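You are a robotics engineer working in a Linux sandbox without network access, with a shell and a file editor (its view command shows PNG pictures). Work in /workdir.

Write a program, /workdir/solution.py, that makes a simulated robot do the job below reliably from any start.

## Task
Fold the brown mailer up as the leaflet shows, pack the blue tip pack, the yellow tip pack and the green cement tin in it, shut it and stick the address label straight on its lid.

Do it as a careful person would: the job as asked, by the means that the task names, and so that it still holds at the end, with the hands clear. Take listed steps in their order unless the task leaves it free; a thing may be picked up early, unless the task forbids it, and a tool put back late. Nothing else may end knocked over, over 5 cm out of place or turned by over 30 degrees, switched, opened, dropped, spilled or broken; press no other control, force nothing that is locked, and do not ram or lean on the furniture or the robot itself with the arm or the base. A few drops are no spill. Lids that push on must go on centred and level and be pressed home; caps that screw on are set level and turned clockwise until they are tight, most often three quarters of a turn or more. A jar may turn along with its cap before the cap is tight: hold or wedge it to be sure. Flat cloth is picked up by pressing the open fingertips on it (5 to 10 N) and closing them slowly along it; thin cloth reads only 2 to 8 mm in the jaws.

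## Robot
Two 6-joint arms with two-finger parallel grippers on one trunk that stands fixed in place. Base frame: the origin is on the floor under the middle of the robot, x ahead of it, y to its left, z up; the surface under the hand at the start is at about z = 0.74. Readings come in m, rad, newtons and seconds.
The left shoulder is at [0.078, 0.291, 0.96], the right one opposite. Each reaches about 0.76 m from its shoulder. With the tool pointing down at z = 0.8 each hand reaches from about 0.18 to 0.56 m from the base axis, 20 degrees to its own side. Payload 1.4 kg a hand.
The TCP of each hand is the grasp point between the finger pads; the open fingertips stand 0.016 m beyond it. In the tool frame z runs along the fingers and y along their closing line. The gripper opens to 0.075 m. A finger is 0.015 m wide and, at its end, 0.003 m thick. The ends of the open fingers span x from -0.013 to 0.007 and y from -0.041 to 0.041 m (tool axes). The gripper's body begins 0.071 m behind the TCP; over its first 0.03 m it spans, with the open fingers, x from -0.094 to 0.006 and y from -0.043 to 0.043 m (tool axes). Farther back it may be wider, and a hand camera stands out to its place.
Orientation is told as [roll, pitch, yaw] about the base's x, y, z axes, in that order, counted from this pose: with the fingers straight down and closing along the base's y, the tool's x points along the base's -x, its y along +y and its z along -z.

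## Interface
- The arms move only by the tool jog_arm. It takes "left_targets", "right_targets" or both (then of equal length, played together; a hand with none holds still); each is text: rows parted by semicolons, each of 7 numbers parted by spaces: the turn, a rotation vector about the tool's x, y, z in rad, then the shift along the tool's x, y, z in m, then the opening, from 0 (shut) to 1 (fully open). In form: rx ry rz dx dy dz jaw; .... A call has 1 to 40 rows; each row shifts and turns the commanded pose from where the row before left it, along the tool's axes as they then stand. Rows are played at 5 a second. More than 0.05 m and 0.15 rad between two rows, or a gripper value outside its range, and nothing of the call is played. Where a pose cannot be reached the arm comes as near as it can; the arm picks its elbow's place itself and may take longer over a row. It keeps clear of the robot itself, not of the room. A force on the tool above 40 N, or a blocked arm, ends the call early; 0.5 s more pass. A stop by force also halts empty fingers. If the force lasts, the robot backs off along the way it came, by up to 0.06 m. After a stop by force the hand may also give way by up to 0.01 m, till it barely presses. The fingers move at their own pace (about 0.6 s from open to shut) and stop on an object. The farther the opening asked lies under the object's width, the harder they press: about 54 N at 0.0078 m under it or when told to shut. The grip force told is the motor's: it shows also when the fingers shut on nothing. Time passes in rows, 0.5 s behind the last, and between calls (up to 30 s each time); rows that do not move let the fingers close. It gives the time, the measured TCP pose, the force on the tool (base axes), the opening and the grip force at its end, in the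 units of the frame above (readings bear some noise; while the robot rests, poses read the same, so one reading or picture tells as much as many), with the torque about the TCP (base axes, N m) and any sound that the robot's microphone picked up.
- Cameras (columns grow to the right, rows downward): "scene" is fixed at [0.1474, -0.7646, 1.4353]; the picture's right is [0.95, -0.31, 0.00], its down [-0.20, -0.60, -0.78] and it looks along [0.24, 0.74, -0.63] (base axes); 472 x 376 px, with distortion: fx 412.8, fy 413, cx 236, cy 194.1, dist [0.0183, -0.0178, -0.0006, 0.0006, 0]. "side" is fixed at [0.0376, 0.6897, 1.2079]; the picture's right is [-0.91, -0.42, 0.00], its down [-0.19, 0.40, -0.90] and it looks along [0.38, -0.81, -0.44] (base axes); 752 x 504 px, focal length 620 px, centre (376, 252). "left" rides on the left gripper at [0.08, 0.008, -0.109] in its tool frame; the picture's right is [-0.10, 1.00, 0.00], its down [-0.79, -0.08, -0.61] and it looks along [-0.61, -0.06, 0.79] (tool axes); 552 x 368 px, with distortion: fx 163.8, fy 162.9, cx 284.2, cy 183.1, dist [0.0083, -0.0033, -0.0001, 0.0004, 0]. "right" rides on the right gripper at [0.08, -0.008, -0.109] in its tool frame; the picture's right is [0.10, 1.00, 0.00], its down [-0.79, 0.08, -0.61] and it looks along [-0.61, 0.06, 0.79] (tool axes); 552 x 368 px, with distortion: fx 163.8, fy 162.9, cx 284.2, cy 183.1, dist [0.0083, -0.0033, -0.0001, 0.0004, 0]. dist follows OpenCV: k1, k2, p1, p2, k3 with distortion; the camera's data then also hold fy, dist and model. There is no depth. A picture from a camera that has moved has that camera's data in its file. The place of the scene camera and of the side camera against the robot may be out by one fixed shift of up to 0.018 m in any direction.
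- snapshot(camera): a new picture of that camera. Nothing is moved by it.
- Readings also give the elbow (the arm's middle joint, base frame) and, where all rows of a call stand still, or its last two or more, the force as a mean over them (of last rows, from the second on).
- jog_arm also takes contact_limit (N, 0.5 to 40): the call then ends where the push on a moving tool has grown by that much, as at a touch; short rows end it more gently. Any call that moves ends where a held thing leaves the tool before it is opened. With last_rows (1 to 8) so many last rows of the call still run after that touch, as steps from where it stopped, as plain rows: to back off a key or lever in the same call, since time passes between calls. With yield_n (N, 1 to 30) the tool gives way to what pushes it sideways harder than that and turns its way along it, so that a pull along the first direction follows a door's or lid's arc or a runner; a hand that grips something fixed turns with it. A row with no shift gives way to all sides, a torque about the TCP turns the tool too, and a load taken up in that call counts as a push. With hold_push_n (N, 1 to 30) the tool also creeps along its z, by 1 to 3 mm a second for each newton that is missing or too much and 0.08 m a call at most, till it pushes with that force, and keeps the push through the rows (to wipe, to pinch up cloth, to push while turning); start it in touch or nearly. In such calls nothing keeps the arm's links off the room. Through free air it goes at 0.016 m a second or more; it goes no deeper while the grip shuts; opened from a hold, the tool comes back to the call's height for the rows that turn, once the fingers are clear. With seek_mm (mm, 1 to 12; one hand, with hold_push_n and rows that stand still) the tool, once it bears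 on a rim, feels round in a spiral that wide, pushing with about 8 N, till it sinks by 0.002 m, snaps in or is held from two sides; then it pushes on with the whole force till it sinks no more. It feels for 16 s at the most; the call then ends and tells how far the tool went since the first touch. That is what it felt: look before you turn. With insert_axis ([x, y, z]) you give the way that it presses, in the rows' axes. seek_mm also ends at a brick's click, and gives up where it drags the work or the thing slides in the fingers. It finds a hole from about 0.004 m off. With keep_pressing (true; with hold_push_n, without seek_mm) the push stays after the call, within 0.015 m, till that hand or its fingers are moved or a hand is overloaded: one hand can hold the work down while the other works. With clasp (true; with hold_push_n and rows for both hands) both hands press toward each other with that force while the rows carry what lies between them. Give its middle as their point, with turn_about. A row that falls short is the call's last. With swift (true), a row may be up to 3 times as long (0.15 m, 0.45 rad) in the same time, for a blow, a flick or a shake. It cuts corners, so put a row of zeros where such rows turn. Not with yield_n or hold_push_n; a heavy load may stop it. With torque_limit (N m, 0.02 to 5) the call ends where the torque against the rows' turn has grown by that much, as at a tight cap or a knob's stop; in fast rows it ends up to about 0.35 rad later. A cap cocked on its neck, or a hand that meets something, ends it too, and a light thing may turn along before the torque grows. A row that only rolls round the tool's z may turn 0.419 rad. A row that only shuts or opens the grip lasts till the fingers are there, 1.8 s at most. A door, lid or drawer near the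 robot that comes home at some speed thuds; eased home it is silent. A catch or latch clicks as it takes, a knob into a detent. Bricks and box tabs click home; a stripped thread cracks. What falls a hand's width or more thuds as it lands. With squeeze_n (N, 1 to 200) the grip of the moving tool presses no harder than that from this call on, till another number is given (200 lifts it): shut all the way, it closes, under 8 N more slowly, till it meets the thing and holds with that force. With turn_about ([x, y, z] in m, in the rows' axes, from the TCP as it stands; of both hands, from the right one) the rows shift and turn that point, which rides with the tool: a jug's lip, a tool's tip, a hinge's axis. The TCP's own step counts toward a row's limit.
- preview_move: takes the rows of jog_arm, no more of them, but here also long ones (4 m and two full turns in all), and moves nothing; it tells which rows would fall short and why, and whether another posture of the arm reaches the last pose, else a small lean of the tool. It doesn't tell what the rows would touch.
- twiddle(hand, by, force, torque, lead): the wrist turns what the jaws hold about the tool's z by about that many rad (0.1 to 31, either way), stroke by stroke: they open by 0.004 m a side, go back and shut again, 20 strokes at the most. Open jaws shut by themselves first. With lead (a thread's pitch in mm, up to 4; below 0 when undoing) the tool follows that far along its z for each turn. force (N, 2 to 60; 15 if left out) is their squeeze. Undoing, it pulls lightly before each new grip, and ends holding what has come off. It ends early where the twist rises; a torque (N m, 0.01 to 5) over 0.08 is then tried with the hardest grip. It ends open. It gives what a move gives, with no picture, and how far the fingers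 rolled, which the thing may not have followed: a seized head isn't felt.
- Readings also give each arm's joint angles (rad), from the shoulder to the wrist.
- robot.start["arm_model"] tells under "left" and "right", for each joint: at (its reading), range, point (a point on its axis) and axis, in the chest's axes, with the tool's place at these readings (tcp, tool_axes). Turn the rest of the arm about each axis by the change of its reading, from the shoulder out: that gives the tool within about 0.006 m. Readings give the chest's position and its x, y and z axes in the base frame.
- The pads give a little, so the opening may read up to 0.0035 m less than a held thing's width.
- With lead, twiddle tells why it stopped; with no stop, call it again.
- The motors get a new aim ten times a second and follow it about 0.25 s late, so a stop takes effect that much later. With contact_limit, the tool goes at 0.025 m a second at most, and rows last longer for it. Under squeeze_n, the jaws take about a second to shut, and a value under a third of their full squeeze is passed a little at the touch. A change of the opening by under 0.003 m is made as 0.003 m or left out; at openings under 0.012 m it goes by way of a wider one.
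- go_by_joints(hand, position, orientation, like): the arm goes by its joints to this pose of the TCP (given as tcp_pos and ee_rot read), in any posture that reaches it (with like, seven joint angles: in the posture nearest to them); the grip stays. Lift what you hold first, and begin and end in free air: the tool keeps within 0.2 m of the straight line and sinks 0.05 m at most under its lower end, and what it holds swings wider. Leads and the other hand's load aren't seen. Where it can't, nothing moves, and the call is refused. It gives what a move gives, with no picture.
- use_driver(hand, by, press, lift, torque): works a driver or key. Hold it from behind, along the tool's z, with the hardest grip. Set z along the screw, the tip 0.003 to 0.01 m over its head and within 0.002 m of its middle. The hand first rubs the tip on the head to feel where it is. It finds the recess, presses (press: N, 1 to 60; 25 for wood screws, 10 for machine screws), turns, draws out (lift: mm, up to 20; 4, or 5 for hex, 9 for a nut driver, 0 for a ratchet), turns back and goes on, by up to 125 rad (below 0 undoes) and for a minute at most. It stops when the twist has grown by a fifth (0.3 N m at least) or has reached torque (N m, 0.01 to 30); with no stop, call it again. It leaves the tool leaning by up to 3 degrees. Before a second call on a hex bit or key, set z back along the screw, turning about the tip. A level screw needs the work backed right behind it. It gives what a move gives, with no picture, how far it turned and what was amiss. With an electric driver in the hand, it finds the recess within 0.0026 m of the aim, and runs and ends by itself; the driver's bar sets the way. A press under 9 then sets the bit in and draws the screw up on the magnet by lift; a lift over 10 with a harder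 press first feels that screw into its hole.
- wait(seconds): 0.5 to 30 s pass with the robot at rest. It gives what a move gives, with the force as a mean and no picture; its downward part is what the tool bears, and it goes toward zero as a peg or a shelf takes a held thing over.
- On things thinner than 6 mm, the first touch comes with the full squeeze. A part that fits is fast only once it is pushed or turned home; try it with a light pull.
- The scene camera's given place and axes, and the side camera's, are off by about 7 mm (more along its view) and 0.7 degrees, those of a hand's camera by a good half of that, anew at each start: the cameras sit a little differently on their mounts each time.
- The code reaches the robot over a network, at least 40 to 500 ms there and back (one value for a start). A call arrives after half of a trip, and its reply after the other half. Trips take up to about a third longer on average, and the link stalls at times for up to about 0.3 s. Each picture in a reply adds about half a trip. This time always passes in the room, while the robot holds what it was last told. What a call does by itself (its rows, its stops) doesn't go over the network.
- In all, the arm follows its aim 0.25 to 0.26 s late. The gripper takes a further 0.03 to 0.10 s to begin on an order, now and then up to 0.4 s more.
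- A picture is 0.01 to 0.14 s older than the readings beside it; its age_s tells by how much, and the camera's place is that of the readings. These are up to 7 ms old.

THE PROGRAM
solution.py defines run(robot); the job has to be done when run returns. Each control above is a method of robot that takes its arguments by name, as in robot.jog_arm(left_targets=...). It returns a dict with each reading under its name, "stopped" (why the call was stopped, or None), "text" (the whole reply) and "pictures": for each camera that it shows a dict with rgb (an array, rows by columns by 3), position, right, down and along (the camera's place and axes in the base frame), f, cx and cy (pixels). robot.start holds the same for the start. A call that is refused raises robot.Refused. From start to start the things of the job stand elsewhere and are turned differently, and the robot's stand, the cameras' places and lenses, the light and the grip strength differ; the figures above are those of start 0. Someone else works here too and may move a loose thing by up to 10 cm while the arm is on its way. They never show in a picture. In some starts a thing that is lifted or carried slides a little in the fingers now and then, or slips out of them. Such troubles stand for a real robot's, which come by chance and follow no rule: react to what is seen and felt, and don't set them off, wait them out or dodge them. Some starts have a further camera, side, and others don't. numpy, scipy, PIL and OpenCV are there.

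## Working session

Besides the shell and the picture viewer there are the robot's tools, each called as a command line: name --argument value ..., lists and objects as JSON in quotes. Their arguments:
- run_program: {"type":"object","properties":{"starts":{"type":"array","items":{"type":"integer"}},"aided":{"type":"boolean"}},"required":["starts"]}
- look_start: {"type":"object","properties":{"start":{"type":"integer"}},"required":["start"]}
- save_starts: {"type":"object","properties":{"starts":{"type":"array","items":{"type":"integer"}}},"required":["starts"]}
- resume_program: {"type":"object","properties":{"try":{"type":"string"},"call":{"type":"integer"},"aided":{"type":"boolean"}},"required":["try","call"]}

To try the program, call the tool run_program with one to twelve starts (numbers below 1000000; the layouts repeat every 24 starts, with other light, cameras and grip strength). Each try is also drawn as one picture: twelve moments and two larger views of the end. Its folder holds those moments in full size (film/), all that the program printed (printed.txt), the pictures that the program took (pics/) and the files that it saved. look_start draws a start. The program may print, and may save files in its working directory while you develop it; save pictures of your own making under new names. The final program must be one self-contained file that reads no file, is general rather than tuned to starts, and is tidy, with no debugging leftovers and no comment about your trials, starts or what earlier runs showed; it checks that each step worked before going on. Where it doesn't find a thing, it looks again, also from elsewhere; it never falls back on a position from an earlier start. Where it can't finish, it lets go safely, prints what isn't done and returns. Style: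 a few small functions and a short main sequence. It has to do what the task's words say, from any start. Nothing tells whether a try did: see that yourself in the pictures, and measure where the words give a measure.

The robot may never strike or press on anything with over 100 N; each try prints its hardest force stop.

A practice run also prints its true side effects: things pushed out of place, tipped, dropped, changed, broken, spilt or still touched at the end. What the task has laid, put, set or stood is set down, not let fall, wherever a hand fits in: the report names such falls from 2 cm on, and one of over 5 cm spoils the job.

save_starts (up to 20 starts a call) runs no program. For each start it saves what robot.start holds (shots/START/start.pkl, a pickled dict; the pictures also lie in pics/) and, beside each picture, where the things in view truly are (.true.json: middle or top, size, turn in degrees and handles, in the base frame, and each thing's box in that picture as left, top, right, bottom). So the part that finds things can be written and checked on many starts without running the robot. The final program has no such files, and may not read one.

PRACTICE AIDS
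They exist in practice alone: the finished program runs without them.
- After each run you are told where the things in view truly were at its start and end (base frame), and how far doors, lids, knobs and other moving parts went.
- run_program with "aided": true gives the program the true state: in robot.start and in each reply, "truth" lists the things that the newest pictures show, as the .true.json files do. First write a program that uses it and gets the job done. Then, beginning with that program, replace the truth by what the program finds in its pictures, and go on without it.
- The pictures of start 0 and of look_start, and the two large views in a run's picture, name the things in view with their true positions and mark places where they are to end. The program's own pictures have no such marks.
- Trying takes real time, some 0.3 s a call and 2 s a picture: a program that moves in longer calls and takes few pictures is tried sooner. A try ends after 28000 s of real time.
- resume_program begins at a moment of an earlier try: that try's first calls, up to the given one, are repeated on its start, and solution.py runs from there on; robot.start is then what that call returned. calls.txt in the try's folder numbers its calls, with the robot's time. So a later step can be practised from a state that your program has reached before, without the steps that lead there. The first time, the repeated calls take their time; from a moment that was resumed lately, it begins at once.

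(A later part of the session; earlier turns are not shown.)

```bash
cd /workdir && cat src/f_hand.py src/z_main.py tools/dev.py
```

```text
# ---------------------------------------------------------------- handling

SURVEY = [(.38, .12, .91, 15, -25, 0), (.43, .16, .87, 35, -35, 30), (.49, .06, .88, 18, 0, 40), (.36, -.04, .87, 10, 0, 90),
          (.33, .07, .88, 0, 0, -30), (.4, .03, .87, 8, 0, -90), (.47, -.06, .87, 30, 10, -40), (.36, .05, .87, 38, 30, -20)]
LOOKOUTS = [(.36, .3, .95, 35, 0, 0), (.25, .25, .95, 0, 0, 60), (.45, .2, .97, 50, 20, 0)]
LENS, FOCUS = np.array([.08, 0, -.109]), np.array([.01, 0, .1])
Load = namedtuple('Load', 'grip low high')


def pointing(out, tilt, roll):
    """Tool axes with the fingers tilted from straight down toward a level direction; unrolled, the camera is behind them."""
    return axes(out * np.sin(rad(tilt)) - Z * np.cos(rad(tilt)), -out) @ turn(Z, roll)


class Handler(Watcher):
    """Moves that all steps share."""

    def hover(self, hand, x, y, z, tilt, swing=0, roll=0, jaw=OPEN):
        """Travels to a place given for the left hand, or to its mirror image for the right one."""
        (R, t), arm = self.pose, self.arms[hand]
        place = np.array([x, y * arm.side, z])
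        out = turn(Z, swing * arm.side) @ unit((place - arm.foot) * [1, 1, 0])
        self.travel(hand, Aim(place, pointing(out, tilt, roll * arm.side), jaw).moved(R.T, -R.T @ t))

    def leave(self, hand):
        """Takes a pressing hand off its work."""
        if self.goal[hand].force.any():
            slack = self.aim(hand).but(force=NONE)
            self.move(**{hand: [slack, slack.by(Z * .01), slack.by(unit(Z - slack.R[:, 2]) * .05)]})

    def park(self, *hands):
        """Puts hands up on their own sides."""
        for hand in hands:
            self.leave(hand)
            if norm(self.goal[hand].tcp - [.3, .3 * self.arms[hand].side, .97]) > .03:
                self.hover(hand, .3, .3, .97, 17, jaw=self.goal[hand].jaw)

    def approach(self, hand, aim, look=True):
        """Travels to an aim, once the other hand has made room for it, and sees that the mailer is still there."""
        other = OTHER[hand]
        there = self.arms[hand].balls(self.solve(hand, [aim])[0][0], aim.jaw)
        busy = self.goal[other].force.any() or self.goal[other].jaw == 0
        if not busy and gap_between(there, self.arms[other].balls(self.joints(other), OPEN)) < .04:
            self.park(other)
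        self.leave(hand)
        self.travel(hand, aim)
        if look and self.look(hand) > .018:
            raise Failed('the mailer has moved')

    def touch_down(self, hand, aim, push=6, look=True):
        """Comes down gently on an aim, and presses."""
        self.approach(hand, aim.by(Z * .045), look)
        self.move(**{hand: [aim.by(Z * h, force=NONE) for h in (.008, .004, .001, -.001)] + [aim.but(force=aim.force * Z)]}, push=push)

    def grasped(self, hand, low=.0008, high=.005):
        self.trace('pinch', hand)
        if not low < self.width(hand) < high:
            raise Failed(f'the {hand} hand missed its grip')

    def pinch(self, hand, aim, way=None, high=.005):
        """Comes in along the fingers, or from another way, and shuts them on card."""
        aim = aim.on(TIP).but(force=NONE, jaw=.03)
        self.approach(hand, aim.by(-aim.R[:, 2] * .055 if way is None else way))
        self.move(**{hand: [aim, aim.but(jaw=0)]}, step=.012, squeeze=200)
        self.grasped(hand, high=high)

    def let_go(self, hand, jaw=.03, back=.055):
        aim = self.felt(hand).on(TIP).but(force=NONE)
        self.move(**{hand: [aim, aim.but(jaw=jaw), aim.by(-aim.R[:, 2] * back, jaw=jaw)]})

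    def carries(self, hand):
        """Whether a hand still has the thing that it took."""
        if hand in self.loads and not self.loads[hand].low < self.width(hand) < self.loads[hand].high:
            self.unload(hand)
        return hand in self.loads

    def unload(self, hand):
        del self.loads[hand]
        self.arms[hand].load = np.zeros((0, 4))

    def back_off(self):
        """Frees the hands from whatever they touch but do not carry, and parks them."""
        for hand in sorted(HANDS, key=self.holding):
            with suppress(Failed):
                if self.carries(hand):
                    self.move(**{hand: self.felt(hand).by(Z * .04, force=NONE)})
                elif self.felt(hand).tcp[2] < .21:
                    self.let_go(hand, np.clip(self.width(hand) + .01, .025, OPEN))
        for hand in sorted(HANDS, key=lambda hand: -self.felt(hand).tcp[2]):
            with suppress(Failed):
                self.park(hand)

    def put_back(self):
        """Sets what the hands still carry down where they took it."""
        for hand in filter(self.carries, HANDS):
            grip = self.loads[hand].grip.moved(self.pose[0].T, -self.pose[0].T @ self.pose[1])
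            with suppress(Failed):
                self.approach(hand, grip.by(Z * .05), look=False)
                self.move(**{hand: grip}, step=.008)
                self.unload(hand)
        self.back_off()

    def stands(self, hand, spots, brace=NONE, height=CARD):
        """Ways for a hand to press the mailer down with both fingertips, each as hard as the soft arm may."""
        arm, (R, t) = self.arms[hand], self.pose
        costs, aims = [], []
        for (cost, spot), tilt, swing, flip in product(spots, (12, 28, 42), range(-120, 121, 30), (0, 180)):
            out = turn(Z, swing) @ unit(((t - arm.foot) @ R + [*spot, 0]) * [1, 1, 0])
            costs.append(cost)
            aims.append(Aim([*spot, height], pointing(out, tilt, flip), .03, brace - 25 * Z, TOE if flip else HEEL))
        q = self.solve(hand, aims)[0]
        forces = np.maximum(25 * np.minimum(*(bearable(arm.effort(q, R @ f - 25 * Z)) for f in (NONE, 1.3 * brace))), 13)
        slacks = arm.slack(self.solve(hand, [aim.by(Z * .05) for aim in aims])[0])
        return [(cost + (25 - f) / 40, [aim.but(force=brace - f * Z)])
                for cost, aim, f, slack in zip(costs, aims, forces, slacks) if slack > 0]

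    def team(self, hand, options, states, touch, spots, brace=NONE):
        """Picks one of the options for a hand's work, and has the other hand hold the mailer down for it."""
        other = OTHER[hand]
        work = self.rank(hand, options, states, touch, keep=40)
        stands = self.stands(other, spots, brace)
        held = self.aim(other).but(force=brace + self.aim(other).force * Z)
        if self.holding(other):
            stands += [(cost - .25, [held]) for cost, spot in spots if norm(held.p[:2] - spot) < .015]
        choice, stand = self.pair(work, self.rank(other, stands, states, keep=400))
        if stands[stand][1][0] is not held:
            self.leave(hand)
            self.touch_down(other, stands[stand][1][0])
        return choice

    def pick(self, hand, options, states, touch, later=None):
        """Picks one of the options for a hand's work next to the other hand, which may go to a later aim meanwhile."""
        beside = [self.aim(OTHER[hand])] + [later or self.aim(OTHER[hand])] * (len(options[0][1]) - 1)
        other = self.rank(OTHER[hand], [(0, beside)], [{}])[0]._replace(grade=1.1)
        return self.pair(self.rank(hand, options, states, touch, keep=40), [other])[0]

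    def watch(self, hand, point, normal):
        """Takes a picture of a face from near by, as squarely as the hand can get at it."""
        arm, (R, t) = self.arms[hand], self.pose
        out, options = unit((point + (t - arm.foot) @ R) * [1, 1, 0]), []
        for tilt, swing, roll in product((5, 15, 25, 35, 45), (-30, 0, 30), range(-120, 121, 30)):
            aim = Aim(point, pointing(turn(Z, swing) @ out, tilt, roll), OPEN, point=FOCUS)
            options.append((1 + unit(aim.R @ (FOCUS - LENS)) @ normal, [aim]))
        self.approach(hand, options[self.pick(hand, options, [{}], [])][1][0], look=False)
        return self.view(hand)

    def check(self, name, expected, least, **spans):
        """Looks whether a crease that has just been bent has stayed so."""
        self.angles[name] = expected
        self.look(*HANDS, 'scene', spans={**spans, name: (0, expected + 20)})
        if self.angles[name] < least:
            raise Failed(f'the {name} has not stayed up')

    def persist(self, step, *creases, tries=4):
        """Runs a step. If it fails, the hands back off, look at the creases in question and try again."""
        for self.attempt in range(tries):
            try:
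                return step()
            except Failed as trouble:
                if self.attempt == tries - 1:
                    raise
                print(f'Trying again, as {trouble}.')
            self.back_off()
            for _ in range(2):
                self.look(*HANDS, *self.fixed, spans={name: (0, 110) for name in creases if name not in self.locked})

    def calibrate(self):
        """Finds the flat blank, and learns the errors of arms and cameras from pictures of it."""
        self.forget()
        views = [self.view(name) for name in (*HANDS, *self.fixed)]
        self.search(views, range(-180, 180, 30))
        self.state[POSE][2] = (self.state[POSE][2] + 270) % 360 - 270
        self.unsettle(.02, 4)
        for hand in HANDS:
            self.park(OTHER[hand])
            for place in SURVEY:
                self.hover(hand, *place)
                views.append(self.view(hand))
            self.sight_fingers([view for view in views if view.name == hand])
        self.park('right')
        met = self.refine(views, (2, 1.5, 1, .5, .25, .1, 0, 0))
        self.trace('look', views, met)
        if met < .8:
            raise Failed('the flat mailer is not to be made out')

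    def locate(self, name):
        """Finds a thing with all cameras, if need be from other places."""
        hand = 'right' if name == LABEL else 'left'
        for place in LOOKOUTS:
            with suppress(Failed):
                return self.find(name, [self.view(camera) for camera in (hand, *self.fixed)])
            self.hover(hand, *place)
        self.find(name, [self.view(hand)])

    def sight(self, hand, name):
        """Looks at a thing from near by, and sees that it is still where it was."""
        before, view = self.things[name], self.view(hand)
        self.find(name, [view, self.view('scene')], view)
        if norm(self.things[name].centre - before.centre) > .02:
            raise Failed(f'the {name} has moved')

    def place_of(self, name):
        """A thing's middle and turn in the mailer's frame."""
        (R, t), thing = self.pose, self.things[name]
        return (thing.centre - t) @ R, thing.yaw - self.state[POSE][2]


# ---------------------------------------------------------------- the job

def fold_up(bot):
    bot.persist(bot.calibrate)
    bot.persist(bot.survey)
    bot.persist(bot.lay_out)
    bot.persist(bot.stand_front, 'front', 'right front ear', tries=6)
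    for hand in 'right', 'left':
        bot.persist(partial(bot.turn_front_ear, hand), hand + ' front ear')
    for hand in 'left', 'right':
        bot.persist(partial(bot.stand_back_ear, hand), hand + ' back ear')
    for hand in 'right', 'left':
        bot.persist(partial(bot.start_side, hand), hand + ' outer', hand + ' inner')
    bot.persist(bot.close_right, 'back', 'front', *flap('right outer'))
    bot.persist(bot.close_left, *flap('left outer'))


def shut(bot):
    bot.persist(bot.bend_right_wing, 'right wing')
    bot.persist(bot.shut_lid, 'lid', 'tuck', 'left wing')


def label(bot):
    bot.persist(bot.present_lid)
    bot.persist(bot.stick_label)
    bot.persist(bot.press_label)


def run(robot):
    bot = Labeller(robot)
    job = [('fold the mailer', fold_up), ('pack it', Packer.pack_all), ('shut it', shut), ('label it', label)]
    try:
        while job:
            job[0][1](bot)
            job.pop(0)
    except (Failed, robot.Refused) as trouble:
        print(f'Not done, as {trouble}:', ', '.join(name for name, _ in job))
    bot.put_back()


import os, pickle, re, time
np.set_printoptions(precision=2,suppress=True,linewidth=200)
def mm(v): return '['+' '.join('%d'%x for x in np.round(np.array(v)*1e3))+']'
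def pname(n):
    n=n[13:]
    return {'front wall':'front','back wall':'back'}.get(n) or n.replace(' wall top',' top').replace(' wall','').replace('lid wing','wing').replace('tuck flap','tuck').replace('lid tuck','tuck')
def short(n): return ''.join(w[0] for w in n.split()) if ' ' in n else n[:2].upper()
def notes(r): return ' // '.join(l for l in r['text'].split('\n') if l and not l.startswith(('t:','left_','right_','chest','left joints','right joints','stops so far')))
LOG=[None]
def say(*a):
    if LOG[0] is None: LOG[0]=open('log.txt','a',buffering=1)
    print(*a,file=LOG[0])
class Count:
    def __init__(s,r,n): s.r=r; s.n=n; s.start=r.start; s.Refused=r.Refused; s.truth=s.old={}
    def __getattr__(s,name):
        def f(**k):
            s.n+=1; r=getattr(s.r,name)(**k)
            if name=='snapshot':
                s.truth.update({t['name']:t for t in r.get('truth',[])})
                os.makedirs('views',exist_ok=True); pic=r['pictures'][k['camera']]
                pickle.dump((k['camera'],{**s.bot.last,**r,'pictures':{k['camera']:{**pic,'rgb':cv2.imencode('.png',pic['rgb'])[1]}}},s.bot.dump()),open('views/%03d.pkl'%s.n,'wb'))
            else:
                s.old=s.truth or s.old; s.truth={}
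                if notes(r): say('  NOTE',s.n,notes(r)[:160])
            return r
        return f
class Done(Exception): pass
class Dev(Labeller):
    first=last=ck=None; off=np.zeros(3); n_edges=0; shown={}; stage=0; dry=False
    def __init__(s,robot):
        start=robot.start; s.robot=Count(robot,0); s.robot.bot=s; s.skip=0
        if s.ck:
            d=pickle.load(open(s.ck,'rb')); s.robot.start={**start,'arm_model':d['am'],'pictures':dict.fromkeys(d['fixed']),'chest position':d['chest']}
        Labeller.__init__(s,s.robot); s.am=s.robot.start['arm_model']; s.chest=s.robot.start['chest position']
        if s.ck: s.restore(d); s.skip=s.stage+1; s.stage=0
    def dump(s):
        d={k:v for k,v in vars(s).items() if k not in('robot','arms','goal','things','last','skip','loads')}
        return deepcopy(dict(d,goal={h:vars(g) for h,g in s.goal.items()},things={n:tuple(b) for n,b in s.things.items()},load=s.arms['left'].load,n=s.robot.n))
    def restore(s,d):
        d=deepcopy(d); s.state[:]=d.pop('state'); s.robot.n=d.pop('n'); s.arms['left'].load=d.pop('load'); s.goal={h:Aim(**g) for h,g in d.pop('goal').items()}; s.things={n:Block(*b) for n,b in d.pop('things').items()}; vars(s).update(d); s.command={h:(*c[:2],s.goal[h].jaw) for h,c in s.command.items()}
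    def persist(s,step,*a,**k):
        s.stage+=1
        if s.stage<s.skip: return
        name=getattr(step,'__name__',None) or step.func.__name__+' '+str(step.args[0])
        say('==',s.stage,name,'call',s.robot.n,'t',s.last['t'])
        def logged():
            try: return step()
            except Failed as e: say('  FAILED',s.robot.n,e); raise
        Labeller.persist(s,logged,*a,**{**k,**({'tries':s.tries} if s.tries else {})})
        if not s.dry: pickle.dump(s.dump(),open('ck%d.pkl'%s.stage,'wb'))
        if s.stage==s.stop: raise Done
    def pack_all(s):
        if s.skip<=13: return Labeller.pack_all(s)
        for u,floor in (.034, CARD), (-.034, CARD), (0, .021):
            waiting=sorted([n for n in ITEMS if n in s.things] or ITEMS,key=lambda n:n in s.things and s.stage+1>=s.skip and (s.best_grip(n) is None,s.things[n].centre[0]))
            s.persist(partial(s.pack,waiting[0],u,floor),tries=5)
    def glance(s,kind):
        if not s.peek: return ''
        s.robot.truth={}; os.makedirs('peek',exist_ok=True)
        for c in s.fixed[::-1][:s.peek]:
            s.robot.n+=1; r=s.robot.r.snapshot(camera=c); p=r['pictures'][c]; s.robot.truth.update({t['name']:t for t in r.get('truth',[])})
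            v=View(c,p,s.state[SLOTS[c]]); x,y=v.project(s.pose[1]+Z*.08).astype(int); k=int(.19*v.f/norm(v.position-s.pose[1]))
            cv2.imwrite('peek/%03d_%s.png'%(s.robot.n,kind),cv2.resize(cv2.getRectSubPix(p['rgb'][...,::-1].copy(),(2*k,2*k),(int(x),int(y))),(360,360),interpolation=cv2.INTER_CUBIC))
        T=s.robot.truth; m=T.get('brown mailer'); A={pname(n):t['now'] for n,t in T.items() if 'now' in t}
        return '| '+(m and '%s %.0f tilt%g '%(mm(m['centre']),m['yaw'],m['tilt']) or '')+' '.join('%s%.0f'%(short(n),a) for n,a in A.items() if n not in s.locked and abs(a)>2.5)
    def tell(s,h):
        f=s.felt(h); return '%s %s d%s F%s w%.1f'%(h[0],mm(f.p),mm(f.p-s.aim(h).p),mm(f.force/1e3),s.width(h)*1e3)
    def follow(s,hand,at,marks,*a):
        try: Labeller.follow(s,hand,at,marks,*a)
        finally: say('  follow',round(marks[-1]),s.tell(hand),s.glance('follow'))
    def trace(s,kind,*a):
        T=s.robot.old if kind=='look' and len(a[0])>8 else s.robot.truth
        if kind=='count': s.n_edges=a[0]
        elif kind=='step': pass
        elif kind=='travel':
            if a[2].max()>.7 or a[3][:,3:5].min()<0: say('  travel',a[0][0],'%.1f'%a[2].max(),'qtscogl'[a[2].argmax()],*(mm(x[3:5]) for x in (a[3][0],a[3].min(0),a[3][-1])))
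        elif kind=='pair':
            gap=min(gap_between(a[0].true,a[1].true).min(),gap_between(a[0].told,a[1].told).min()) if a[0] is not a[1] else .099
            say('  pair',a[0].index,a[1].index,'%.2f'%a[0].margins[0],mm(a[0].margins[1:]),'%.2f'%a[1].margins[0],mm(a[1].margins[1:]),mm([gap]))
        elif kind=='look':
            m=T.get('brown mailer'); A={pname(n):t['now'] for n,t in T.items() if 'now' in t}; e=''
            if m:
                d=s.state[POSE]-[*m['centre'][:2],m['yaw']]
                if len(a[0])>8: s.off=d; say('  offsets',*(deg(s.arms[h].error[:6]).round(1) for h in HANDS),d)
                d=d-s.off; e='err%s %.1f'%(mm(d[:2]),d[2])+(' TILT %g'%m['tilt'] if m['tilt'] else '')
            say('  look',s.robot.n,''.join(v.name[0] if v.name!='side' else 'S' for v in a[0][:5]),'q%.2f n%d'%(a[1],s.n_edges),mm(s.state[48:50]),'%.1f'%s.state[50],e,
                ' '.join('%s%.0f'%(short(n),s.angles[n])+('(%.0f)'%A[n] if n in A else '') for n in CREASES if n not in s.locked and (abs(s.angles[n]-s.shown.get(n,0))>2.5 or abs(A.get(n,s.angles[n])-s.angles[n])>3.5 and n[-3:] not in('top','ner'))))
            s.shown={n:s.angles[n] if abs(s.angles[n]-s.shown.get(n,0))>2.5 else s.shown.get(n,0) for n in CREASES}
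        elif kind=='found':
            b,t=s.things[a[0]],T.get(a[0]); say('  found',short(a[0]),'%.2f'%s.score,mm(b.centre[:2]),'%.0f'%b.yaw,*(['err',mm((b.centre-t['centre'])[:2]-s.off[:2]),'%.1f'%((b.yaw-t['yaw']-s.off[2]+90)%180-90)] if t else []))
        elif kind=='spot': s.score=a[1]
        elif kind=='plan': say('  plan',*('%.3f,%.3f,%.0f'%tuple(p) for p in a[0]),*map(short,a[1]))
        elif isinstance(a[0],str) and a[0] in HANDS: say('  '+kind,s.robot.n,s.tell(a[0]),s.glance(kind))
        else: say('  '+kind,*a)
Dev.stop=0
Dev.tries=Dev.peek=0
def develop(source=None,stage=0,stop=0,tries=0,peek=0):
    Dev.tries,Dev.peek=tries,peek
    def run(robot):
        start=os.getcwd().split('start')[-1]; Dev.stop=stop; Dev.ck=source and f'/workdir/runs/{source}_start{start}/ck{stage}.pkl'
        bot=Dev(robot)
        try:
            fold_up(bot); bot.pack_all(); shut(bot); label(bot); bot.back_off(); say('DONE',bot.last['t'])
            for c in bot.fixed: bot.view(c)
        except Done: say('STOP',bot.robot.n)
        except Failed as e: print('FAILED at stage',bot.stage,e); say('GAVE UP')
    return run
```

```bash
cd /workdir && cat src/h_fold.py
```

```text
# ---------------------------------------------------------------- folding

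ON_BASE = [(abs(u) * 2, (u, v)) for u, v in product((-.06, -.03, 0, .03, .06), (-.02, .01, .04))]
ON_BACK = [(abs(u) * 2, (u, .1)) for u in (-.06, -.04, -.02, 0, .02, .04, .06)]
NEAR_FRONT = [(abs(u + .03) * 2, (u, v)) for u, v in product((-.07, -.05, -.03), (-.035, -.015))]
NEAR_BACK = [(abs(u) * 2 + (v < .06) * .05, (u, v)) for u, v in product((-.07, -.05, -.03, 0, .03, .05, .07), (.035, .09))]
AROUND_BACK = [(abs(u) * 2 + .1, (u, v)) for u, v in product((-.06, -.04, .04, .06), (-.01, .15, .19))]
MIDDLE = [(abs(u) * 2 + abs(v) * 3, (u, v)) for u, v in product((-.06, -.03, 0, .03, .06), (0, .02))]


def pad_on(name, angles, along, flip, tilt, angle, lean, depth=0., jaw=.03):
    """The pad of the rear finger behind a flap's free edge, its tip reaching by depth past that edge."""
    hinge, axis, way, up = crease(name, angles, 0)
    out, face = crease(name, angles, angle)[2:]
    leaning = turn(-axis, lean)
    R = leaning @ turn(way, tilt) @ axes(-up, axis * flip)
    corner = TIP - .006 * U * np.sign(np.round(R[:, 0] @ leaning @ up, 3))
    down = -leaning @ up if face @ leaning @ up > 0 else -out
    edge = hinge + axis * along + out * PANELS[name].reach() - face * CARD / 2
    return Aim(edge + depth * down, R, jaw, point=corner, finger=np.sign(R[:, 1] @ way))


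def pads_along(name, angles, alongs, fuss=1):
    """Places along a flap's edge and turns of the hand, with their costs."""
    return [(cost + fuss * abs(tilt) / 300, partial(pad_on, name, dict(angles), along, flip, tilt))
            for (cost, along), flip, tilt in product(alongs, (1, -1), (0, -12, 12, -24, 24, -36, 36))]


def sweeping(pad, angle):
    """A pad on the back of a flap that stands at this angle."""
    aim = pad(angle, np.interp(angle, [15, 60, 120, 165], [25, 20, 5, 3]), .013)
    return aim.by(Z * max(.002 - aim.p[2], 0))


def pinch_on(name, point, inward, flip, slant, angles):
    """Shut fingertips at a point of a panel, given on the flat blank; they point inward, turned by slant."""
    R, t = fold(angles)[name]
    return Aim(R @ [*point, CARD / 2] + t, R @ turn(Z, slant) @ axes(inward, np.cross(Z, inward) * flip))


def swung(grip, angle, weight=6):
    """A grip on a back ear, given for the upright wall, with the wall at this angle; it presses the base down."""
    aim = grip.turned(PANELS['back'].hinge, U, angle - 90)
    moment = np.interp(angle, [0, 15, 35], [0, .36, .22])
    under = np.array([aim.p[0], PANELS['back'].hinge[1] - moment / weight, aim.p[2]])
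    return aim.on(aim.R.T @ (under - aim.tcp)).but(force=-weight * Z)


class Folder(Placer):
    def pry(self, hand, name, alongs, spots, angle):
        """Lifts a flap off the table by the friction of a pad on its edge, until its crease takes a set."""
        def at(pad, a):
            way, face = crease(name, flat, a)[2:]
            return pad(a, 5 - .3 * a, jaw=.045).but(force=(-way + .3 * face * min(1, a / 14)) * push)
        flat, push = {}, 6.5
        pads, out = pads_along(name, flat, alongs, 6), crease(name, flat, 0)[2]
        pad = pads[self.team(hand, [(cost, [at(pad, 0), at(pad, angle)]) for cost, pad in pads],
                             [{name: 0}, {name: angle}], flap(name), spots, 4 * out)][1]
        start = pad(0, 5, jaw=.045)
        self.approach(hand, start.by(out * .01 + Z * .03))
        self.move(**{hand: [start.by(out * .006 + Z * .004), start.by(out * .005, force=-3 * Z)]}, step=.01, push=1.5)
        floor = Z * self.felt(hand).p[2]
        self.trace('floor', hand)
        ramp = (.004, 1, 1.5), (.002, 2, 1), (0, 3, 1), (0, 3, 10), (0, push, 10)
        self.move(**{hand: [start.by(floor + out * d, force=-inward * out - down * Z) for d, inward, down in ramp]}, push=1.5, brace=True)
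        self.trace('seated', hand)
        self.move(**{hand: [at(pad, a).by(floor) for a in steps(0, angle, 3)]}, step=.006, push=1.5, brace=True)
        self.trace('pried', hand)
        end = self.aim(hand).but(force=NONE)
        self.move(**{hand: [end.by(out * .008), end.by(out * .03 + Z * .015)]}, brace=True)
        self.check(flap(name)[-1], .55 * (angle - 11), 9)

    def get_behind(self, hand, at, start, out):
        behind = at(start).by(out * .02)
        self.approach(hand, behind.by(Z * .04))
        self.move(**{hand: [behind, at(start)]}, step=.01)

    def overbend(self, hand, name, alongs, spots, angle):
        """Pushes a flap that stands off the table over onto its neighbour, and lets it come back upright."""
        start, out = self.angles[name], crease(name, self.angles, 0)[2]
        pads, marks = pads_along(name, self.angles, alongs), np.linspace(start, angle, 6)
        at = partial(sweeping, pads[self.team(hand, [(cost, [sweeping(pad, a) for a in marks]) for cost, pad in pads],
                                              [{name: a} for a in marks], flap(name), spots, 3 * out)][1])
        self.get_behind(hand, at, start, out)
        self.follow(hand, at, steps(start, angle, 14), 14)
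        self.trace('over', hand)
        self.move(**{hand: [at(a) for a in steps(angle, angle * .44, 10)]}, brace=True)
        self.move(**{hand: at(angle * .44).by(out * .005 + Z * .04)})
        self.check(name, angle * .51, angle * .4)

    def start_front(self):
        """Gets a fingertip under the raised right front ear, lifts the front wall by the ear's root and sets the ear flat again."""
        def at(pad, a):
            out, face = crease('front', {}, a)[2:]
            return pad(a, np.interp(a, [20, 85], [28, 8]), .008).but(
                force=-out * np.interp(a, [40, 85], [3, 0]) + face * np.interp(a, [0, 14, 40], [0, 4, 2.5]))

        def pinched(pad, a):
            hinge, axis = crease(ear, {'front': 85})[:2]
            return pad(85, 5, .015, CARD).on(TIP).by(.011 * U, jaw=0).turned(hinge, axis, a)
        ear, start, pads = 'right front ear', self.angles['front'], pads_along('front', {}, [(0, -.104)], 20)
        options = [(cost, [at(pad, 5), at(pad, 50), pinched(pad, -30)]) for cost, pad in pads]
        pad = pads[self.team('right', options, [{}, {'front': 50}, {'front': 85}], ['front', ear], NEAR_FRONT, -3 * V)][1]
        if start > 9:
            self.get_behind('right', lambda a: at(pad, a).but(force=NONE), start, -V)
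        else:
            entry = pad(0, 30).by([.022, .002, .003])
            self.approach('right', entry.by(-V * .01 + Z * .03))
            self.move(right=entry.by(-V * .006), step=.01)
            entry = entry.by(V * .005 + Z * (entry.p[2] - self.felt('right').p[2]))
            self.move(right=[entry.but(force=2 * V), entry.by(-.021 * U, force=[-3, 3, 1])], step=.005, push=1, brace=True)
            self.trace('wedged', 'right')
        self.follow('right', partial(at, pad), [max(start, 5)] + [a for a in (12, 22, 35, 50, 67, 85) if a > start + 3])
        self.move(right=[pinched(pad, 0).but(jaw=.02), pinched(pad, 0)], step=.006, squeeze=200, brace=True)
        self.grasped('right')
        eased = pinched(pad, -10)
        self.move(right=[eased, pinched(pad, -30), eased, eased.but(jaw=.04), eased.by(Z * .035, jaw=.04)])
        self.angles[ear] = 0
        self.check('front', 45, 15)

    def stand_front(self):
        ear = 'right front ear'
        self.settle()
        if self.angles['front'] < 9 and self.angles[ear] < 9:
            self.pry('right', ear, [(0, -.012), (.05, 0)], NEAR_FRONT, 42)
        if self.angles['front'] < 9 or self.angles[ear] > 9:
            self.start_front()
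        if self.angles['front'] < 60:
            self.overbend('right', 'front', [(abs(u) * 2, u) for u in (-.07, -.05, -.03, .03, .05, .07)], ON_BASE, 148)

    def turn_front_ear(self, hand):
        """Pinches an ear of the standing front wall and turns it in, far past square, so that it stays in."""
        def at(flip, slant, a):
            return pinch_on(ear, (SIDES[hand] * .128, -.111), V, flip, slant, {'front': self.angles['front'] + 5, ear: a})
        ear, far = hand + ' front ear', [(0, (-SIDES[hand] * u, v)) for u, v in ((.06, 0), (.06, .1), (.135, 0))]
        self.settle()
        start, wall = self.angles[ear], {'front': self.angles['front'] + 5}
        ways = list(product((1, -1), range(-30, 31, 10), (max(start, first) for first in (10, 22, 34))))
        options = [((abs(slant) + first) / 200, [at(flip, slant, a) for a in np.linspace(first, 157, 5)]) for flip, slant, first in ways]
        *way, first = ways[self.team(hand, options, [{**wall, ear: a} for a in np.linspace(start, 157, 5)], [ear, 'front'], far)]
        at = partial(at, *way)
        astride = at(first).but(p=at((start + first) / 2).p, jaw=.045)
        self.approach(hand, astride.by(-astride.R[:, 2] * .04))
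        self.move(**{hand: [astride, at(first)]}, step=.01, squeeze=200)
        self.grasped(hand)
        self.move(**{hand: [at(a) for a in steps(first, 157, 10)]})
        self.trace('turned', hand)
        free = at(85).but(jaw=.025)
        self.move(**{hand: [at(a) for a in steps(157, 85, 10)] + [free, free.by(-free.R[:, 2] * .04)]})
        self.check(ear, 82, 60)

    def stand_back_ear(self, hand):
        ear, alongs = hand + ' back ear', [(0, SIDES[hand] * .008)]
        self.settle()
        if self.angles[ear] < 9:
            self.pry(hand, ear, alongs, NEAR_BACK, 50)
        self.overbend(hand, ear, alongs, NEAR_BACK + AROUND_BACK, 176)

    def start_side(self, hand):
        """Raises an inner wall, pushes it upright, pinches it and lifts the outer wall by it."""
        def lifted(pad, a, upright=90):
            hinge = crease(top, {outer: a})[0]
            return pad(upright, 90 - upright, .018, CARD).on(TIP).by(hinge - PANELS[top].hinge, jaw=0)
        out, (outer, top, inner) = SIDES[hand] * U, flap(hand + ' outer')
        self.settle()
        if self.angles[outer] > 20:
            return
        if self.angles[top] + self.angles[inner] < 9:
            self.pry(hand, top, [(0, 0), (.1, .025), (.1, -.025)], MIDDLE, 55)
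        start, pads = self.angles[outer] + self.angles[top] + self.angles[inner], pads_along(top, {}, [(0, 0)], 3)
        options = [(cost, [sweeping(pad, start), lifted(pad, 0), lifted(pad, 88)]) for cost, pad in pads]
        states = [{}, {top: 90, inner: 0}, {outer: 88, top: 2, inner: 0}]
        pad = pads[self.team(hand, options, states, flap(outer), MIDDLE, 3 * out)][1]
        self.get_behind(hand, partial(sweeping, pad), start, out)
        self.follow(hand, partial(sweeping, pad), steps(start, 88, 16))
        self.move(**{hand: [lifted(pad, 5).but(jaw=.015), lifted(pad, 5)]}, step=.01, squeeze=200, brace=True)
        self.grasped(hand)
        self.follow(hand, partial(lifted, pad), steps(5, 88, 14))
        end = lifted(pad, 50, 70)
        self.move(**{hand: [lifted(pad, 70, 80), end, end.but(jaw=.05), end.by(-end.R[:, 2] * .04, jaw=.05)]}, brace=True)
        self.angles.update({top: 4, inner: 19})
        self.check(outer, 39, 20)

    def raise_back(self, hand, angle):
        """Pinches a standing back ear, takes the back wall over from the other hand and swings it up to an angle."""
        start = self.angles['back']
        grips = [Aim([SIDES[hand] * .095, .034, .036], leaning(90 - start + tilt)) for tilt in range(-15, 36, 5)]
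        marks = np.linspace(start, angle, 4)
        options = [(k / 50, [swung(g, a) for a in marks]) for k, g in enumerate(grips)]
        grip = grips[self.pick(hand, options, [{'back': a} for a in marks], [hand + ' back ear', 'back'])]
        self.pinch(hand, swung(grip, start))
        if self.goal[OTHER[hand]].force.any():
            self.let_go(OTHER[hand])
        self.move(**{hand: [swung(grip, a) for a in steps(start, angle, 4)]})
        self.trace('swung', hand)
        self.angles['back'] = angle

    def hold_walls(self):
        """The left hand draws the front wall upright with one fingertip on its ear, and sets the other tip on the back ear."""
        def edge(wall, point, angle):
            R, t = fold({**self.angles, wall: angle})[f'left {wall} ear']
            return R @ [*point, CARD / 2] + t

        def at(flip, lean, a, share=0., weight=4):
            span = edge('back', (-.122, .1256), 88) - front(88)
            y = flip * unit(span)
            x = turn(span, -lean) @ unit(np.cross(y, -Z))
            return Aim(front(a) + share * span, np.c_[x, y, np.cross(x, y)], norm(span) - CARD, -weight * Z,
                       TIP + V * flip * norm(span) * (share - .5))
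        self.look('left', 'scene', spans={'front': (55, 90)})
        front, start, ways = partial(edge, 'front', (-.139, -.1168)), self.angles['front'], list(product((1, -1), (0, 6, 12, 18)))
        options = [(lean / 100, [at(flip, lean, a) for a in (start, 88)]) for flip, lean in ways]
        roller = Aim([.09, -.034, .077], leaning(30), force=-34 * Z, point=PALM)
        at = partial(at, *ways[self.pick('left', options, [{}, {'front': 88}], ['front', 'left front ear', 'left back ear'], roller)])
        self.touch_down('left', at(start), push=2)
        self.trace('on', 'left')
        self.move(left=[at(a).but(force=V * .7 - 4 * Z) for a in steps(start, 88, 3)] + [at(88, .75, 12)], push=3)
        self.trace('both', 'left')
        self.let_go('right')
        self.angles.update(back=88, front=88)
        self.look('right', *self.fixed, spans={'front': (60, 95), 'back': (40, 95)})
        if min(self.angles['front'], self.angles['back']) < 81:
            raise Failed('the walls are not held upright')

    def roll(self, hand):
        """Pushes a side flap up and over the ears, squeezes its inner wall against the outer one and presses it home."""
        def state(a):
            outer = min(a - bent, 90)
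            top = np.interp(a - outer, [0, 90, 180], [0, 25, 70])
            return dict(zip(parts, (outer, top, a - outer - top)))

        def at(v, tilt, a):
            R, t = fold(state(a))[parts[2]]
            point = R @ [s * np.interp(a, [75, 110], [.234, .226]), v, -np.interp(a, [150, 200], [.003, 0])] + t
            lean = np.interp(a, [60, 110, 190, 245], [35, 25, 20, 0])
            hand_axes = turn(s * V, lean) @ leaning(tilt)
            jaw = (np.interp(a, [170, 195, 260], [.12, .104, .1]) - s * point[0]) / np.cos(rad(lean))
            jaw = np.interp(a, [65, 115], [0, OPEN]) if a < 180 else jaw
            return Aim(point, hand_axes, np.clip(jaw, 0, OPEN), finger=-s * np.sign(hand_axes[0, 1]))

        def palm(v, tilt):
            return Aim([s * .095, v - .027, .077], leaning(tilt), .012, point=PALM)
        s, parts, ears = SIDES[hand], flap(hand + ' outer'), [hand + ' front ear', hand + ' back ear']
        bent = self.angles[parts[1]] + self.angles[parts[2]]
        start, ways = self.angles[parts[0]] + bent, list(product((-.014, -.007), (26, 29, 32)))
        marks = np.linspace(start, 265, 8)
        options = [(tilt / 100, [at(v, tilt, a) for a in marks] + [palm(v, tilt)]) for v, tilt in ways]
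        way = ways[self.pick(hand, options, [state(a) for a in (*marks, 265)], parts + ears)]
        self.get_behind(hand, partial(at, *way), start, s * U)
        self.angles.update(state(150))
        self.follow(hand, partial(at, *way), [a for a in steps(start, 180, 17) if start < 175] + [194, 208, 222, 236, 250], 20)
        self.move(**{hand: self.aim(hand).on(TIP).but(jaw=0, force=NONE)}, squeeze=200)
        self.grasped(hand, .005, .016)
        self.latch(hand, palm(*way).by(U * (self.felt(hand).p[0] - s * .095)))
        self.locked.update(dict.fromkeys(parts + ears + ['front', 'back'], 89.6))
        self.angles.update(self.locked)

    def latch(self, hand, home):
        """Presses a rolled wall down with the palm while the fingers squeeze it and let it go, till its tabs click."""
        light, firm, clicks = home.but(force=-10 * Z), home.but(force=-36 * Z), self.clicks
        self.move(**{hand: [self.aim(hand).but(jaw=.012), home.by(Z * .008), home.by(Z * .003), light]}, step=.005, push=5)
        for peak in 0, 40, 44, 48:
            self.move(**{hand: [light] + [light.but(jaw=0)] * 5 + [firm.but(jaw=0)] * 2}, push=5, squeeze=7)
            self.trace('press', hand)
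            self.move(**{hand: [firm.but(jaw=.015)] * 3})
            if peak and self.clicks == clicks:
                self.shove(hand, peak)
            if self.clicks > clicks:
                return self.move(**{hand: home.but(force=-15 * Z, jaw=0)}, squeeze=30)
        raise Failed(f'the {hand} wall has not clicked home')

    def close_right(self):
        self.settle()
        self.park('right')
        if self.angles['back'] < 30:
            self.raise_back('left', np.interp(self.state[POSE][1], [-.1, 0], [36, 46]))
        self.raise_back('right', 88)
        self.hold_walls()
        self.roll('right')
        self.let_go('left', self.goal['left'].jaw + .004)

    def close_left(self):
        if not self.holding('right'):
            self.settle()
            self.move(right=self.take_wall('right').but(force=-13 * Z))
        self.look('left', 'scene', spans={'left outer': (20, 70)})
        self.roll('left')
        self.let_go('right', back=.08)
        self.let_go('left', back=.08)
```

```bash
cd /workdir && cat src/g_place.py src/i_pack.py
```

```text
# ---------------------------------------------------------------- making room

MIDWAY = np.array([.41, 0, -90])
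SHEET = np.vstack([RIM_POINT[::2], [(u, v, 0) for u, v in product((-.04, 0, .04), np.arange(-.09, .28, .04))]])
FINGER_ROOM = np.array([(s * u, v, 0) for s in (-1, 1) for u, v in ((.275, -.015), (.275, .015), (.173, .09))] + [(.17, -.09, 0), (.13, -.135, 0)])
HANDLES = [(0, 'outer', .135, 0), (0, 'back ear', .118, .09), (0, 'front ear', .118, -.09), (.2, 'base', .07, 0), (.25, 'back', .07, .09)]


def leaning(tilt, yaw=0):
    """Tool axes with the jaws level and the fingers pointing down and ahead."""
    return turn(Z, yaw) @ turn(U, tilt) @ axes(-Z, -V)


def laid_at(places, points=SHEET):
    """Points of the flat blank when it lies at some places."""
    return np.concatenate([points @ R.T + t for R, t in starmap(placed, places)])


def separation(a, b):
    return norm((a - b) * [1, 1, rad(.15)], axis=-1)


def lack(room, need):
    return max(1 - room / need, 0)


class Placer(Handler):
    def shift(self, name, goal, square=False):
        """Slides an item to a place with two fingertips on its top; with square, it is turned to lie fore and aft."""
        def ways():
            (centre, yaw), (R, t) = self.place_of(name), self.pose
            out = unit((centre - (self.arms['left'].foot - t) @ R) * [1, 1, 0])
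            heading, spin = deg(np.arctan2(-out[0], out[1])), (-yaw % 180 - 90) * (square and name != TIN)
            start, end = (p * [1, 1, 0] - .008 * out + Z * SIZES[name][2] for p in (centre, (goal - t) @ R))
            pull = 2 * unit(end - start) - 5 * Z
            return [(tilt / 300 + abs(swing) / 200 + (1 - share) * abs(spin) / 200,
                     [Aim(start, leaning(tilt, heading + swing), .022, pull, HEEL),
                      Aim(end, leaning(min(tilt, 25) if square else tilt, heading + swing + share * spin), .022, pull, HEEL)])
                    for tilt, swing, share in product((5, 20, 35, 45, 50, 55), (-30, -15, 0, 15, 30), (1, .5, 0))]
        best = self.rank('left', ways(), [{}], [name, 'leaflet'])[0]
        self.trace('pair', best, best)
        self.approach('left', ways()[best.index][1][0].by(Z * .045), look=False)
        self.sight('left', name)
        start, end = ways()[best.index][1]
        self.move(left=[start.by(Z * h, force=NONE) for h in (.008, .004, .001)] + [start.but(force=-5 * Z), start, end], step=.015, push=3)
        self.leave('left')
        self.things[name] = self.things[name].moved(*goal[:2], self.things[name].yaw)
        self.locate(name)

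    def carried_to(self, aim, place):
        """Aims that ride with the mailer from where it lies to a place."""
        R, t = self.pose
        return [aim.moved(R.T @ T, (s - t) @ R) for T, s in starmap(placed, np.linspace(self.state[POSE], place, 4))]

    def toward(self, place):
        """The next place on the way to another one, at most a moderate turn away."""
        way = place - self.state[POSE]
        return self.state[POSE] + way / np.ceil(abs(way[2]) / 32 + .01)

    def slide(self, place):
        """Drags the mailer to a place with the fingertips of both hands on its lid if it is shut, else on its flat parts."""
        flat, options = [name for name, (R, _) in fold(self.angles).items() if R[2, 2] > .997], {}
        for hand, s in SIDES.items():
            if 'lid' in self.locked:
                stands = self.stands(hand, [(0, (s * .072, v)) for v in (-.025, 0, .025)], height=LID)
            else:
                stands = self.stands(hand, [(cost, (s * u, v)) for cost, name, u, v in HANDLES if name in flat or f'{hand} {name}' in flat])
            options[hand] = [(cost, self.carried_to(aim.but(force=-7 * Z), place)[::3]) for cost, (aim,) in stands]
        chosen = self.pair(*(self.rank(hand, options[hand], [{}], ['lid'], keep=60) for hand in HANDS))
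        aims = {hand: options[hand][k][1][0] for hand, k in zip(HANDS, chosen)}
        for hand in HANDS:
            self.touch_down(hand, aims[hand], push=3)
        ways = {hand: self.carried_to(aim, place) for hand, aim in aims.items()}
        self.move(step=.01, push=3, **{hand: [b.but(force=b.force + 3 * unit(b.p - a.p)) for a, b in zip(way, way[1:])] + way[-1:]
                                       for hand, way in ways.items()})
        self.move(**{hand: way[-1].by((way[-1].p - self.felt(hand).p) * [1, 1, 0]) for hand, way in ways.items()})
        self.state[POSE] = place
        for hand in HANDS:
            self.leave(hand)
        self.unsettle(.006, 2)
        self.look(*HANDS, 'scene')

    def take_wall(self, hand):
        """Takes a finished side wall between the fingers."""
        grip = Aim([SIDES[hand] * .095, -.01, .05], leaning(29))
        self.pinch(hand, grip, high=.016)
        return grip

    def tow(self, place):
        """Draws the mailer to a place by a finished side wall."""
        hand = 'left' if 'left outer' in self.locked and self.state[POSE][1] > place[1] else 'right'
        self.park(OTHER[hand])
        self.move(**{hand: self.carried_to(self.take_wall(hand), place)}, step=.01)
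        self.state[POSE] = place
        self.let_go(hand, back=.08)
        self.unsettle(.006, 2)
        self.look(hand, 'scene')

    def crowding(self, places):
        """What it costs to move the flat blank through some places and to work on it at the last one; also the items in the way."""
        points = np.vstack([laid_at(places), laid_at(places[-1:], FINGER_ROOM)])
        room, feeder = {name: self.things[name].gaps(points).min() for name in ITEMS}, self.blocks()['feeder'].gaps(points)
        blocking = [name for name in ITEMS if room[name] < .003 and name not in self.stuck]
        cost = sum(.3 if name in blocking else .04 * lack(room[name], .015) + 40 * max(-room[name], 0) for name in ITEMS)
        cost += lack(feeder.min(), .01) + .2 * lack(feeder[-len(FINGER_ROOM):].min(), .045)
        cost += 20 * (max(points[:, 0].max() - self.depth, 0) + max(self.edge - .03 - points[:, 0].min(), 0))
        return cost, blocking

    def plan(self):
        """Chooses the working place, and the places on the way there. Gives also the items that have to make way."""
        def awkward(home):
            room = laid_at([home], FINGER_ROOM)
            return abs(home - MIDWAY) @ [1.5, 1.5, .01] + 50 * (max(self.edge - room[:, 0].min(), 0) + max(room[:, 1].max() - self.brink, 0))

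        def swept(path):
            return np.vstack([np.linspace(a, b, 8) for a, b in zip([here, *path], path)])
        here = self.state[POSE].copy()
        homes = np.array(list(product(np.arange(.39, .461, .01), np.arange(-.12, .091, .01), range(-100, -79, 5))))
        homes = sorted(homes, key=lambda home: awkward(home) + self.crowding([home])[0])[:12]
        detours = list(product((-.03, 0, .03), (-.06, -.03, 0, .03), (-10, 0, 10)))
        paths = [path for home in homes for path in [[home]] + [[(here + home) / 2 + detour, home] for detour in detours]]
        path = min(paths, key=lambda path: awkward(path[-1]) + self.crowding(swept(path))[0] + .04 * len(path)
                   + .5 * separation(np.array([here, *path[:-1]]), np.array(path)).sum())
        return path, swept(path), self.crowding(swept(path))[1]

    def refuges(self, name, needed, near):
        """The places near another one to which an item can be slid, clear of some points; the best comes first."""
        def cost(goal):
            way = [item.moved(*p[:2], item.yaw) for p in np.linspace(item.centre, goal, 6)[1:]]
            corners = way[-1].corners()
            return (norm(goal - near) + lack(way[-1].gaps(needed).min(), .015) + .3 * lack(way[-1].gaps(others).min(), .025)
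                    + lack(min(block.gaps(np.vstack([lying, others])).min() for block in way) + .01, .012)
                    + 50 * (max(self.edge - corners[:, 0].min(), 0) + max(corners[:, 1].max() - self.brink, 0) + max(goal[0] - self.depth, 0)))
        item, solid = self.things[name], Solid(self.pose, self.angles)
        lying = (apply(solid.turns[RIM_PANEL], RIM_POINT) + solid.shifts[RIM_PANEL])[::3]
        others = np.vstack([thing.corners() for other, thing in self.things.items() if other != name])
        goals = near + [(dx, dy, 0) for dx, dy in product(np.arange(-.15, .151, .015), repeat=2)]
        costs = np.array([cost(goal) for goal in goals])
        return list(goals[costs.argsort()][:(costs < .7).sum()])

    def survey(self):
        """Finds the things, and notes how far the table and the free room are known to reach."""
        for name in (LABEL, *ITEMS):
            self.locate(name)
        points = np.vstack([laid_at([self.state[POSE]]), *(self.things[name].corners() for name in ITEMS)])
        self.edge, self.brink = points[:, 0].min() - .002, points[:, 1].max() + .02
        self.depth = max(self.depth, points[:len(SHEET), 0].max())

    def lay_out(self):
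        """Slides the blank to a working place where both hands get at it, and the items out of its way."""
        self.stuck = set()
        for _ in range(10):
            path, places, blocking = self.plan()
            self.trace('plan', np.round(path, 3), blocking)
            self.home, needed = path[-1], np.vstack([laid_at(places[::-2]), laid_at(path[-1:], FINGER_ROOM)])
            goals = blocking and self.refuges(blocking[0], needed, self.things[blocking[0]].centre)
            if goals:
                self.shift(blocking[0], goals[0])
            elif blocking:
                self.stuck.add(blocking[0])
            elif separation(self.state[POSE], self.home) > .012:
                self.slide(self.toward(path[0]))
            else:
                return
        raise Failed('there is no room for the mailer')

    def settle(self, play=.025):
        """Brings the mailer back if it is off its working place; after a mishap, the items are looked for again."""
        if self.locked:
            for _ in range(4):
                if separation(self.state[POSE], self.home) > play:
                    (self.slide if 'lid' in self.locked else self.tow)(self.toward(self.home))
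        elif self.attempt or separation(self.state[POSE], self.home) > play:
            for name in ITEMS:
                self.locate(name)
            if separation(self.state[POSE], self.home) > play or self.crowding([self.state[POSE]])[1]:
                self.lay_out()


# ---------------------------------------------------------------- packing

PEEK = Aim([0, -.015, .13], leaning(28), OPEN)


def filling(name):
    """Spheres that fill an item, about its middle."""
    size = np.array(SIZES[name])
    return np.array([(*np.array([i, j, 0]) * (size / 2 - .009), .011) for i, j in product(np.linspace(-1, 1, 4), (-1, 0, 1))])


class Packer(Folder):
    def grips(self, name):
        """Ways to take an item off the table that fit the hand into the mailer too: the grip and its tilt."""
        centre, yaw = self.place_of(name)
        for heading, tilt in product(range(0, 360, 20) if name == TIN else (yaw - 90, yaw + 90), (22, 26, 30, 34, 38)):
            offset = np.interp(tilt, [20, 40], [-.022, .012]) * (name != TIN)
            yield Aim(centre * [1, 1, 0] + turn(Z, heading) @ V * offset + .007 * Z, leaning(tilt, heading), OPEN), tilt

    def best_grip(self, name):
        """The index of the best of the grips, or None if there is no room for any."""
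        options = [(abs(tilt - 30) / 100, [aim, aim.by(Z * .06)]) for aim, tilt in self.grips(name)]
        with suppress(Failed):
            best = self.rank('left', options, [{}], [name])[0]
            return best.index if best.grade > .3 else None

    def fetch(self, name):
        """Slides an item to where the hand can grip it, beside the mailer."""
        item, beside = self.things[name], laid_at([self.state[POSE]], np.linspace([-.13, -.08, 0], [-.13, .08, 0], 9))
        for goal in self.refuges(name, beside, np.array([.39, self.state[POSE][1] + .22, TABLE]))[:40]:
            self.things[name] = item.moved(*goal[:2], 0)
            choice, self.things[name] = self.best_grip(name), item
            if choice is not None:
                return self.shift(name, goal, True)
        raise Failed(f'there is no room to fetch the {name}')

    def pick_up(self, name):
        """Takes an item off the table; if it is out of reach, it is slid closer first."""
        self.locate(name)
        if self.best_grip(name) is None:
            self.fetch(name)
        choice = self.best_grip(name)
        if choice is None:
            raise Failed(f'there is no room to grip the {name}')
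        self.approach('left', list(self.grips(name))[choice][0].by(Z * .05), look=False)
        yaw = self.things[name].yaw
        self.sight('left', name)
        self.things[name] = self.things[name]._replace(yaw=yaw + (self.things[name].yaw - yaw + 90) % 180 - 90)
        (grip, self.tilt), width = list(self.grips(name))[choice], SIZES[name][1]
        self.move(left=[grip.by(Z * .04), grip.by(Z * .01), grip] + [grip.but(jaw=width - .012)] * 4, step=.012, squeeze=12)
        self.grasped('left', width - .005, width + .003)
        (centre, yaw), load = self.place_of(name), filling(name)
        load[:, :3] = (load[:, :3] @ turn(Z, yaw).T + centre - grip.tcp) @ grip.R
        self.arms['left'].load, self.loads['left'] = load, Load(self.goal['left'], width - .005, width + .003)
        del self.things[name]
        self.move(left=self.aim('left').by(Z * .04))

    def pack(self, name, u, floor):
        """Takes an item off the table and sets it down in the mailer."""
        if not self.carries('left'):
            if self.attempt and self.inside(name):
                return
            self.settle()
            self.park('right')
            self.pick_up(name)
        width = SIZES[name][1]
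        down = Aim([u, np.interp(self.tilt, [20, 40], [-.019, .015]), floor + .007], leaning(self.tilt), width - .012)
        above = down.but(p=[*down.p[:2], .105])
        self.approach('left', above.but(p=[-.2, down.p[1] - .03, .105]))
        self.grasped('left', width - .005, width + .003)
        self.move(left=[above.by(-V * .012), above.but(p=[*down.p[:2], .088])], step=.03)
        self.look('left')
        self.move(left=[down.by(Z * .006), down.but(force=-2 * Z)], step=.008)
        self.trace('down', 'left')
        self.unload('left')
        free = down.but(jaw=width + .007)
        self.move(left=[down, free, free, above.but(jaw=free.jaw)], step=.015)
        if not self.inside(name):
            raise Failed(f'the {name} is not in the mailer')

    def inside(self, name):
        """Looks into the mailer from above, and tells whether an item's colour shows there."""
        self.travel('left', PEEK)
        view, (R, t) = self.view('left'), self.pose
        mouth = np.linspace(-.085, .085, 120)[:, None, None] * U + np.linspace(-.052, .052, 74)[:, None] * V + Z * .02
        area = np.nansum(sample(view.strength(name), view.project(mouth @ R.T + t)) > .5) * 2
        self.trace('inside', name, area)
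        return area > 150

    def pack_all(self):
        """Two items go side by side on the floor, the third on top of them."""
        along, waiting = self.pose[0][:, 0], list(ITEMS)
        self.home = self.state[POSE] - along * self.state[POSE][1] / along[1]
        for u, floor in (.034, CARD), (-.034, CARD), (0, .021):
            waiting.sort(key=lambda name: (self.best_grip(name) is None, self.things[name].centre[0]))
            self.persist(partial(self.pack, waiting.pop(0), u, floor), tries=5)
```

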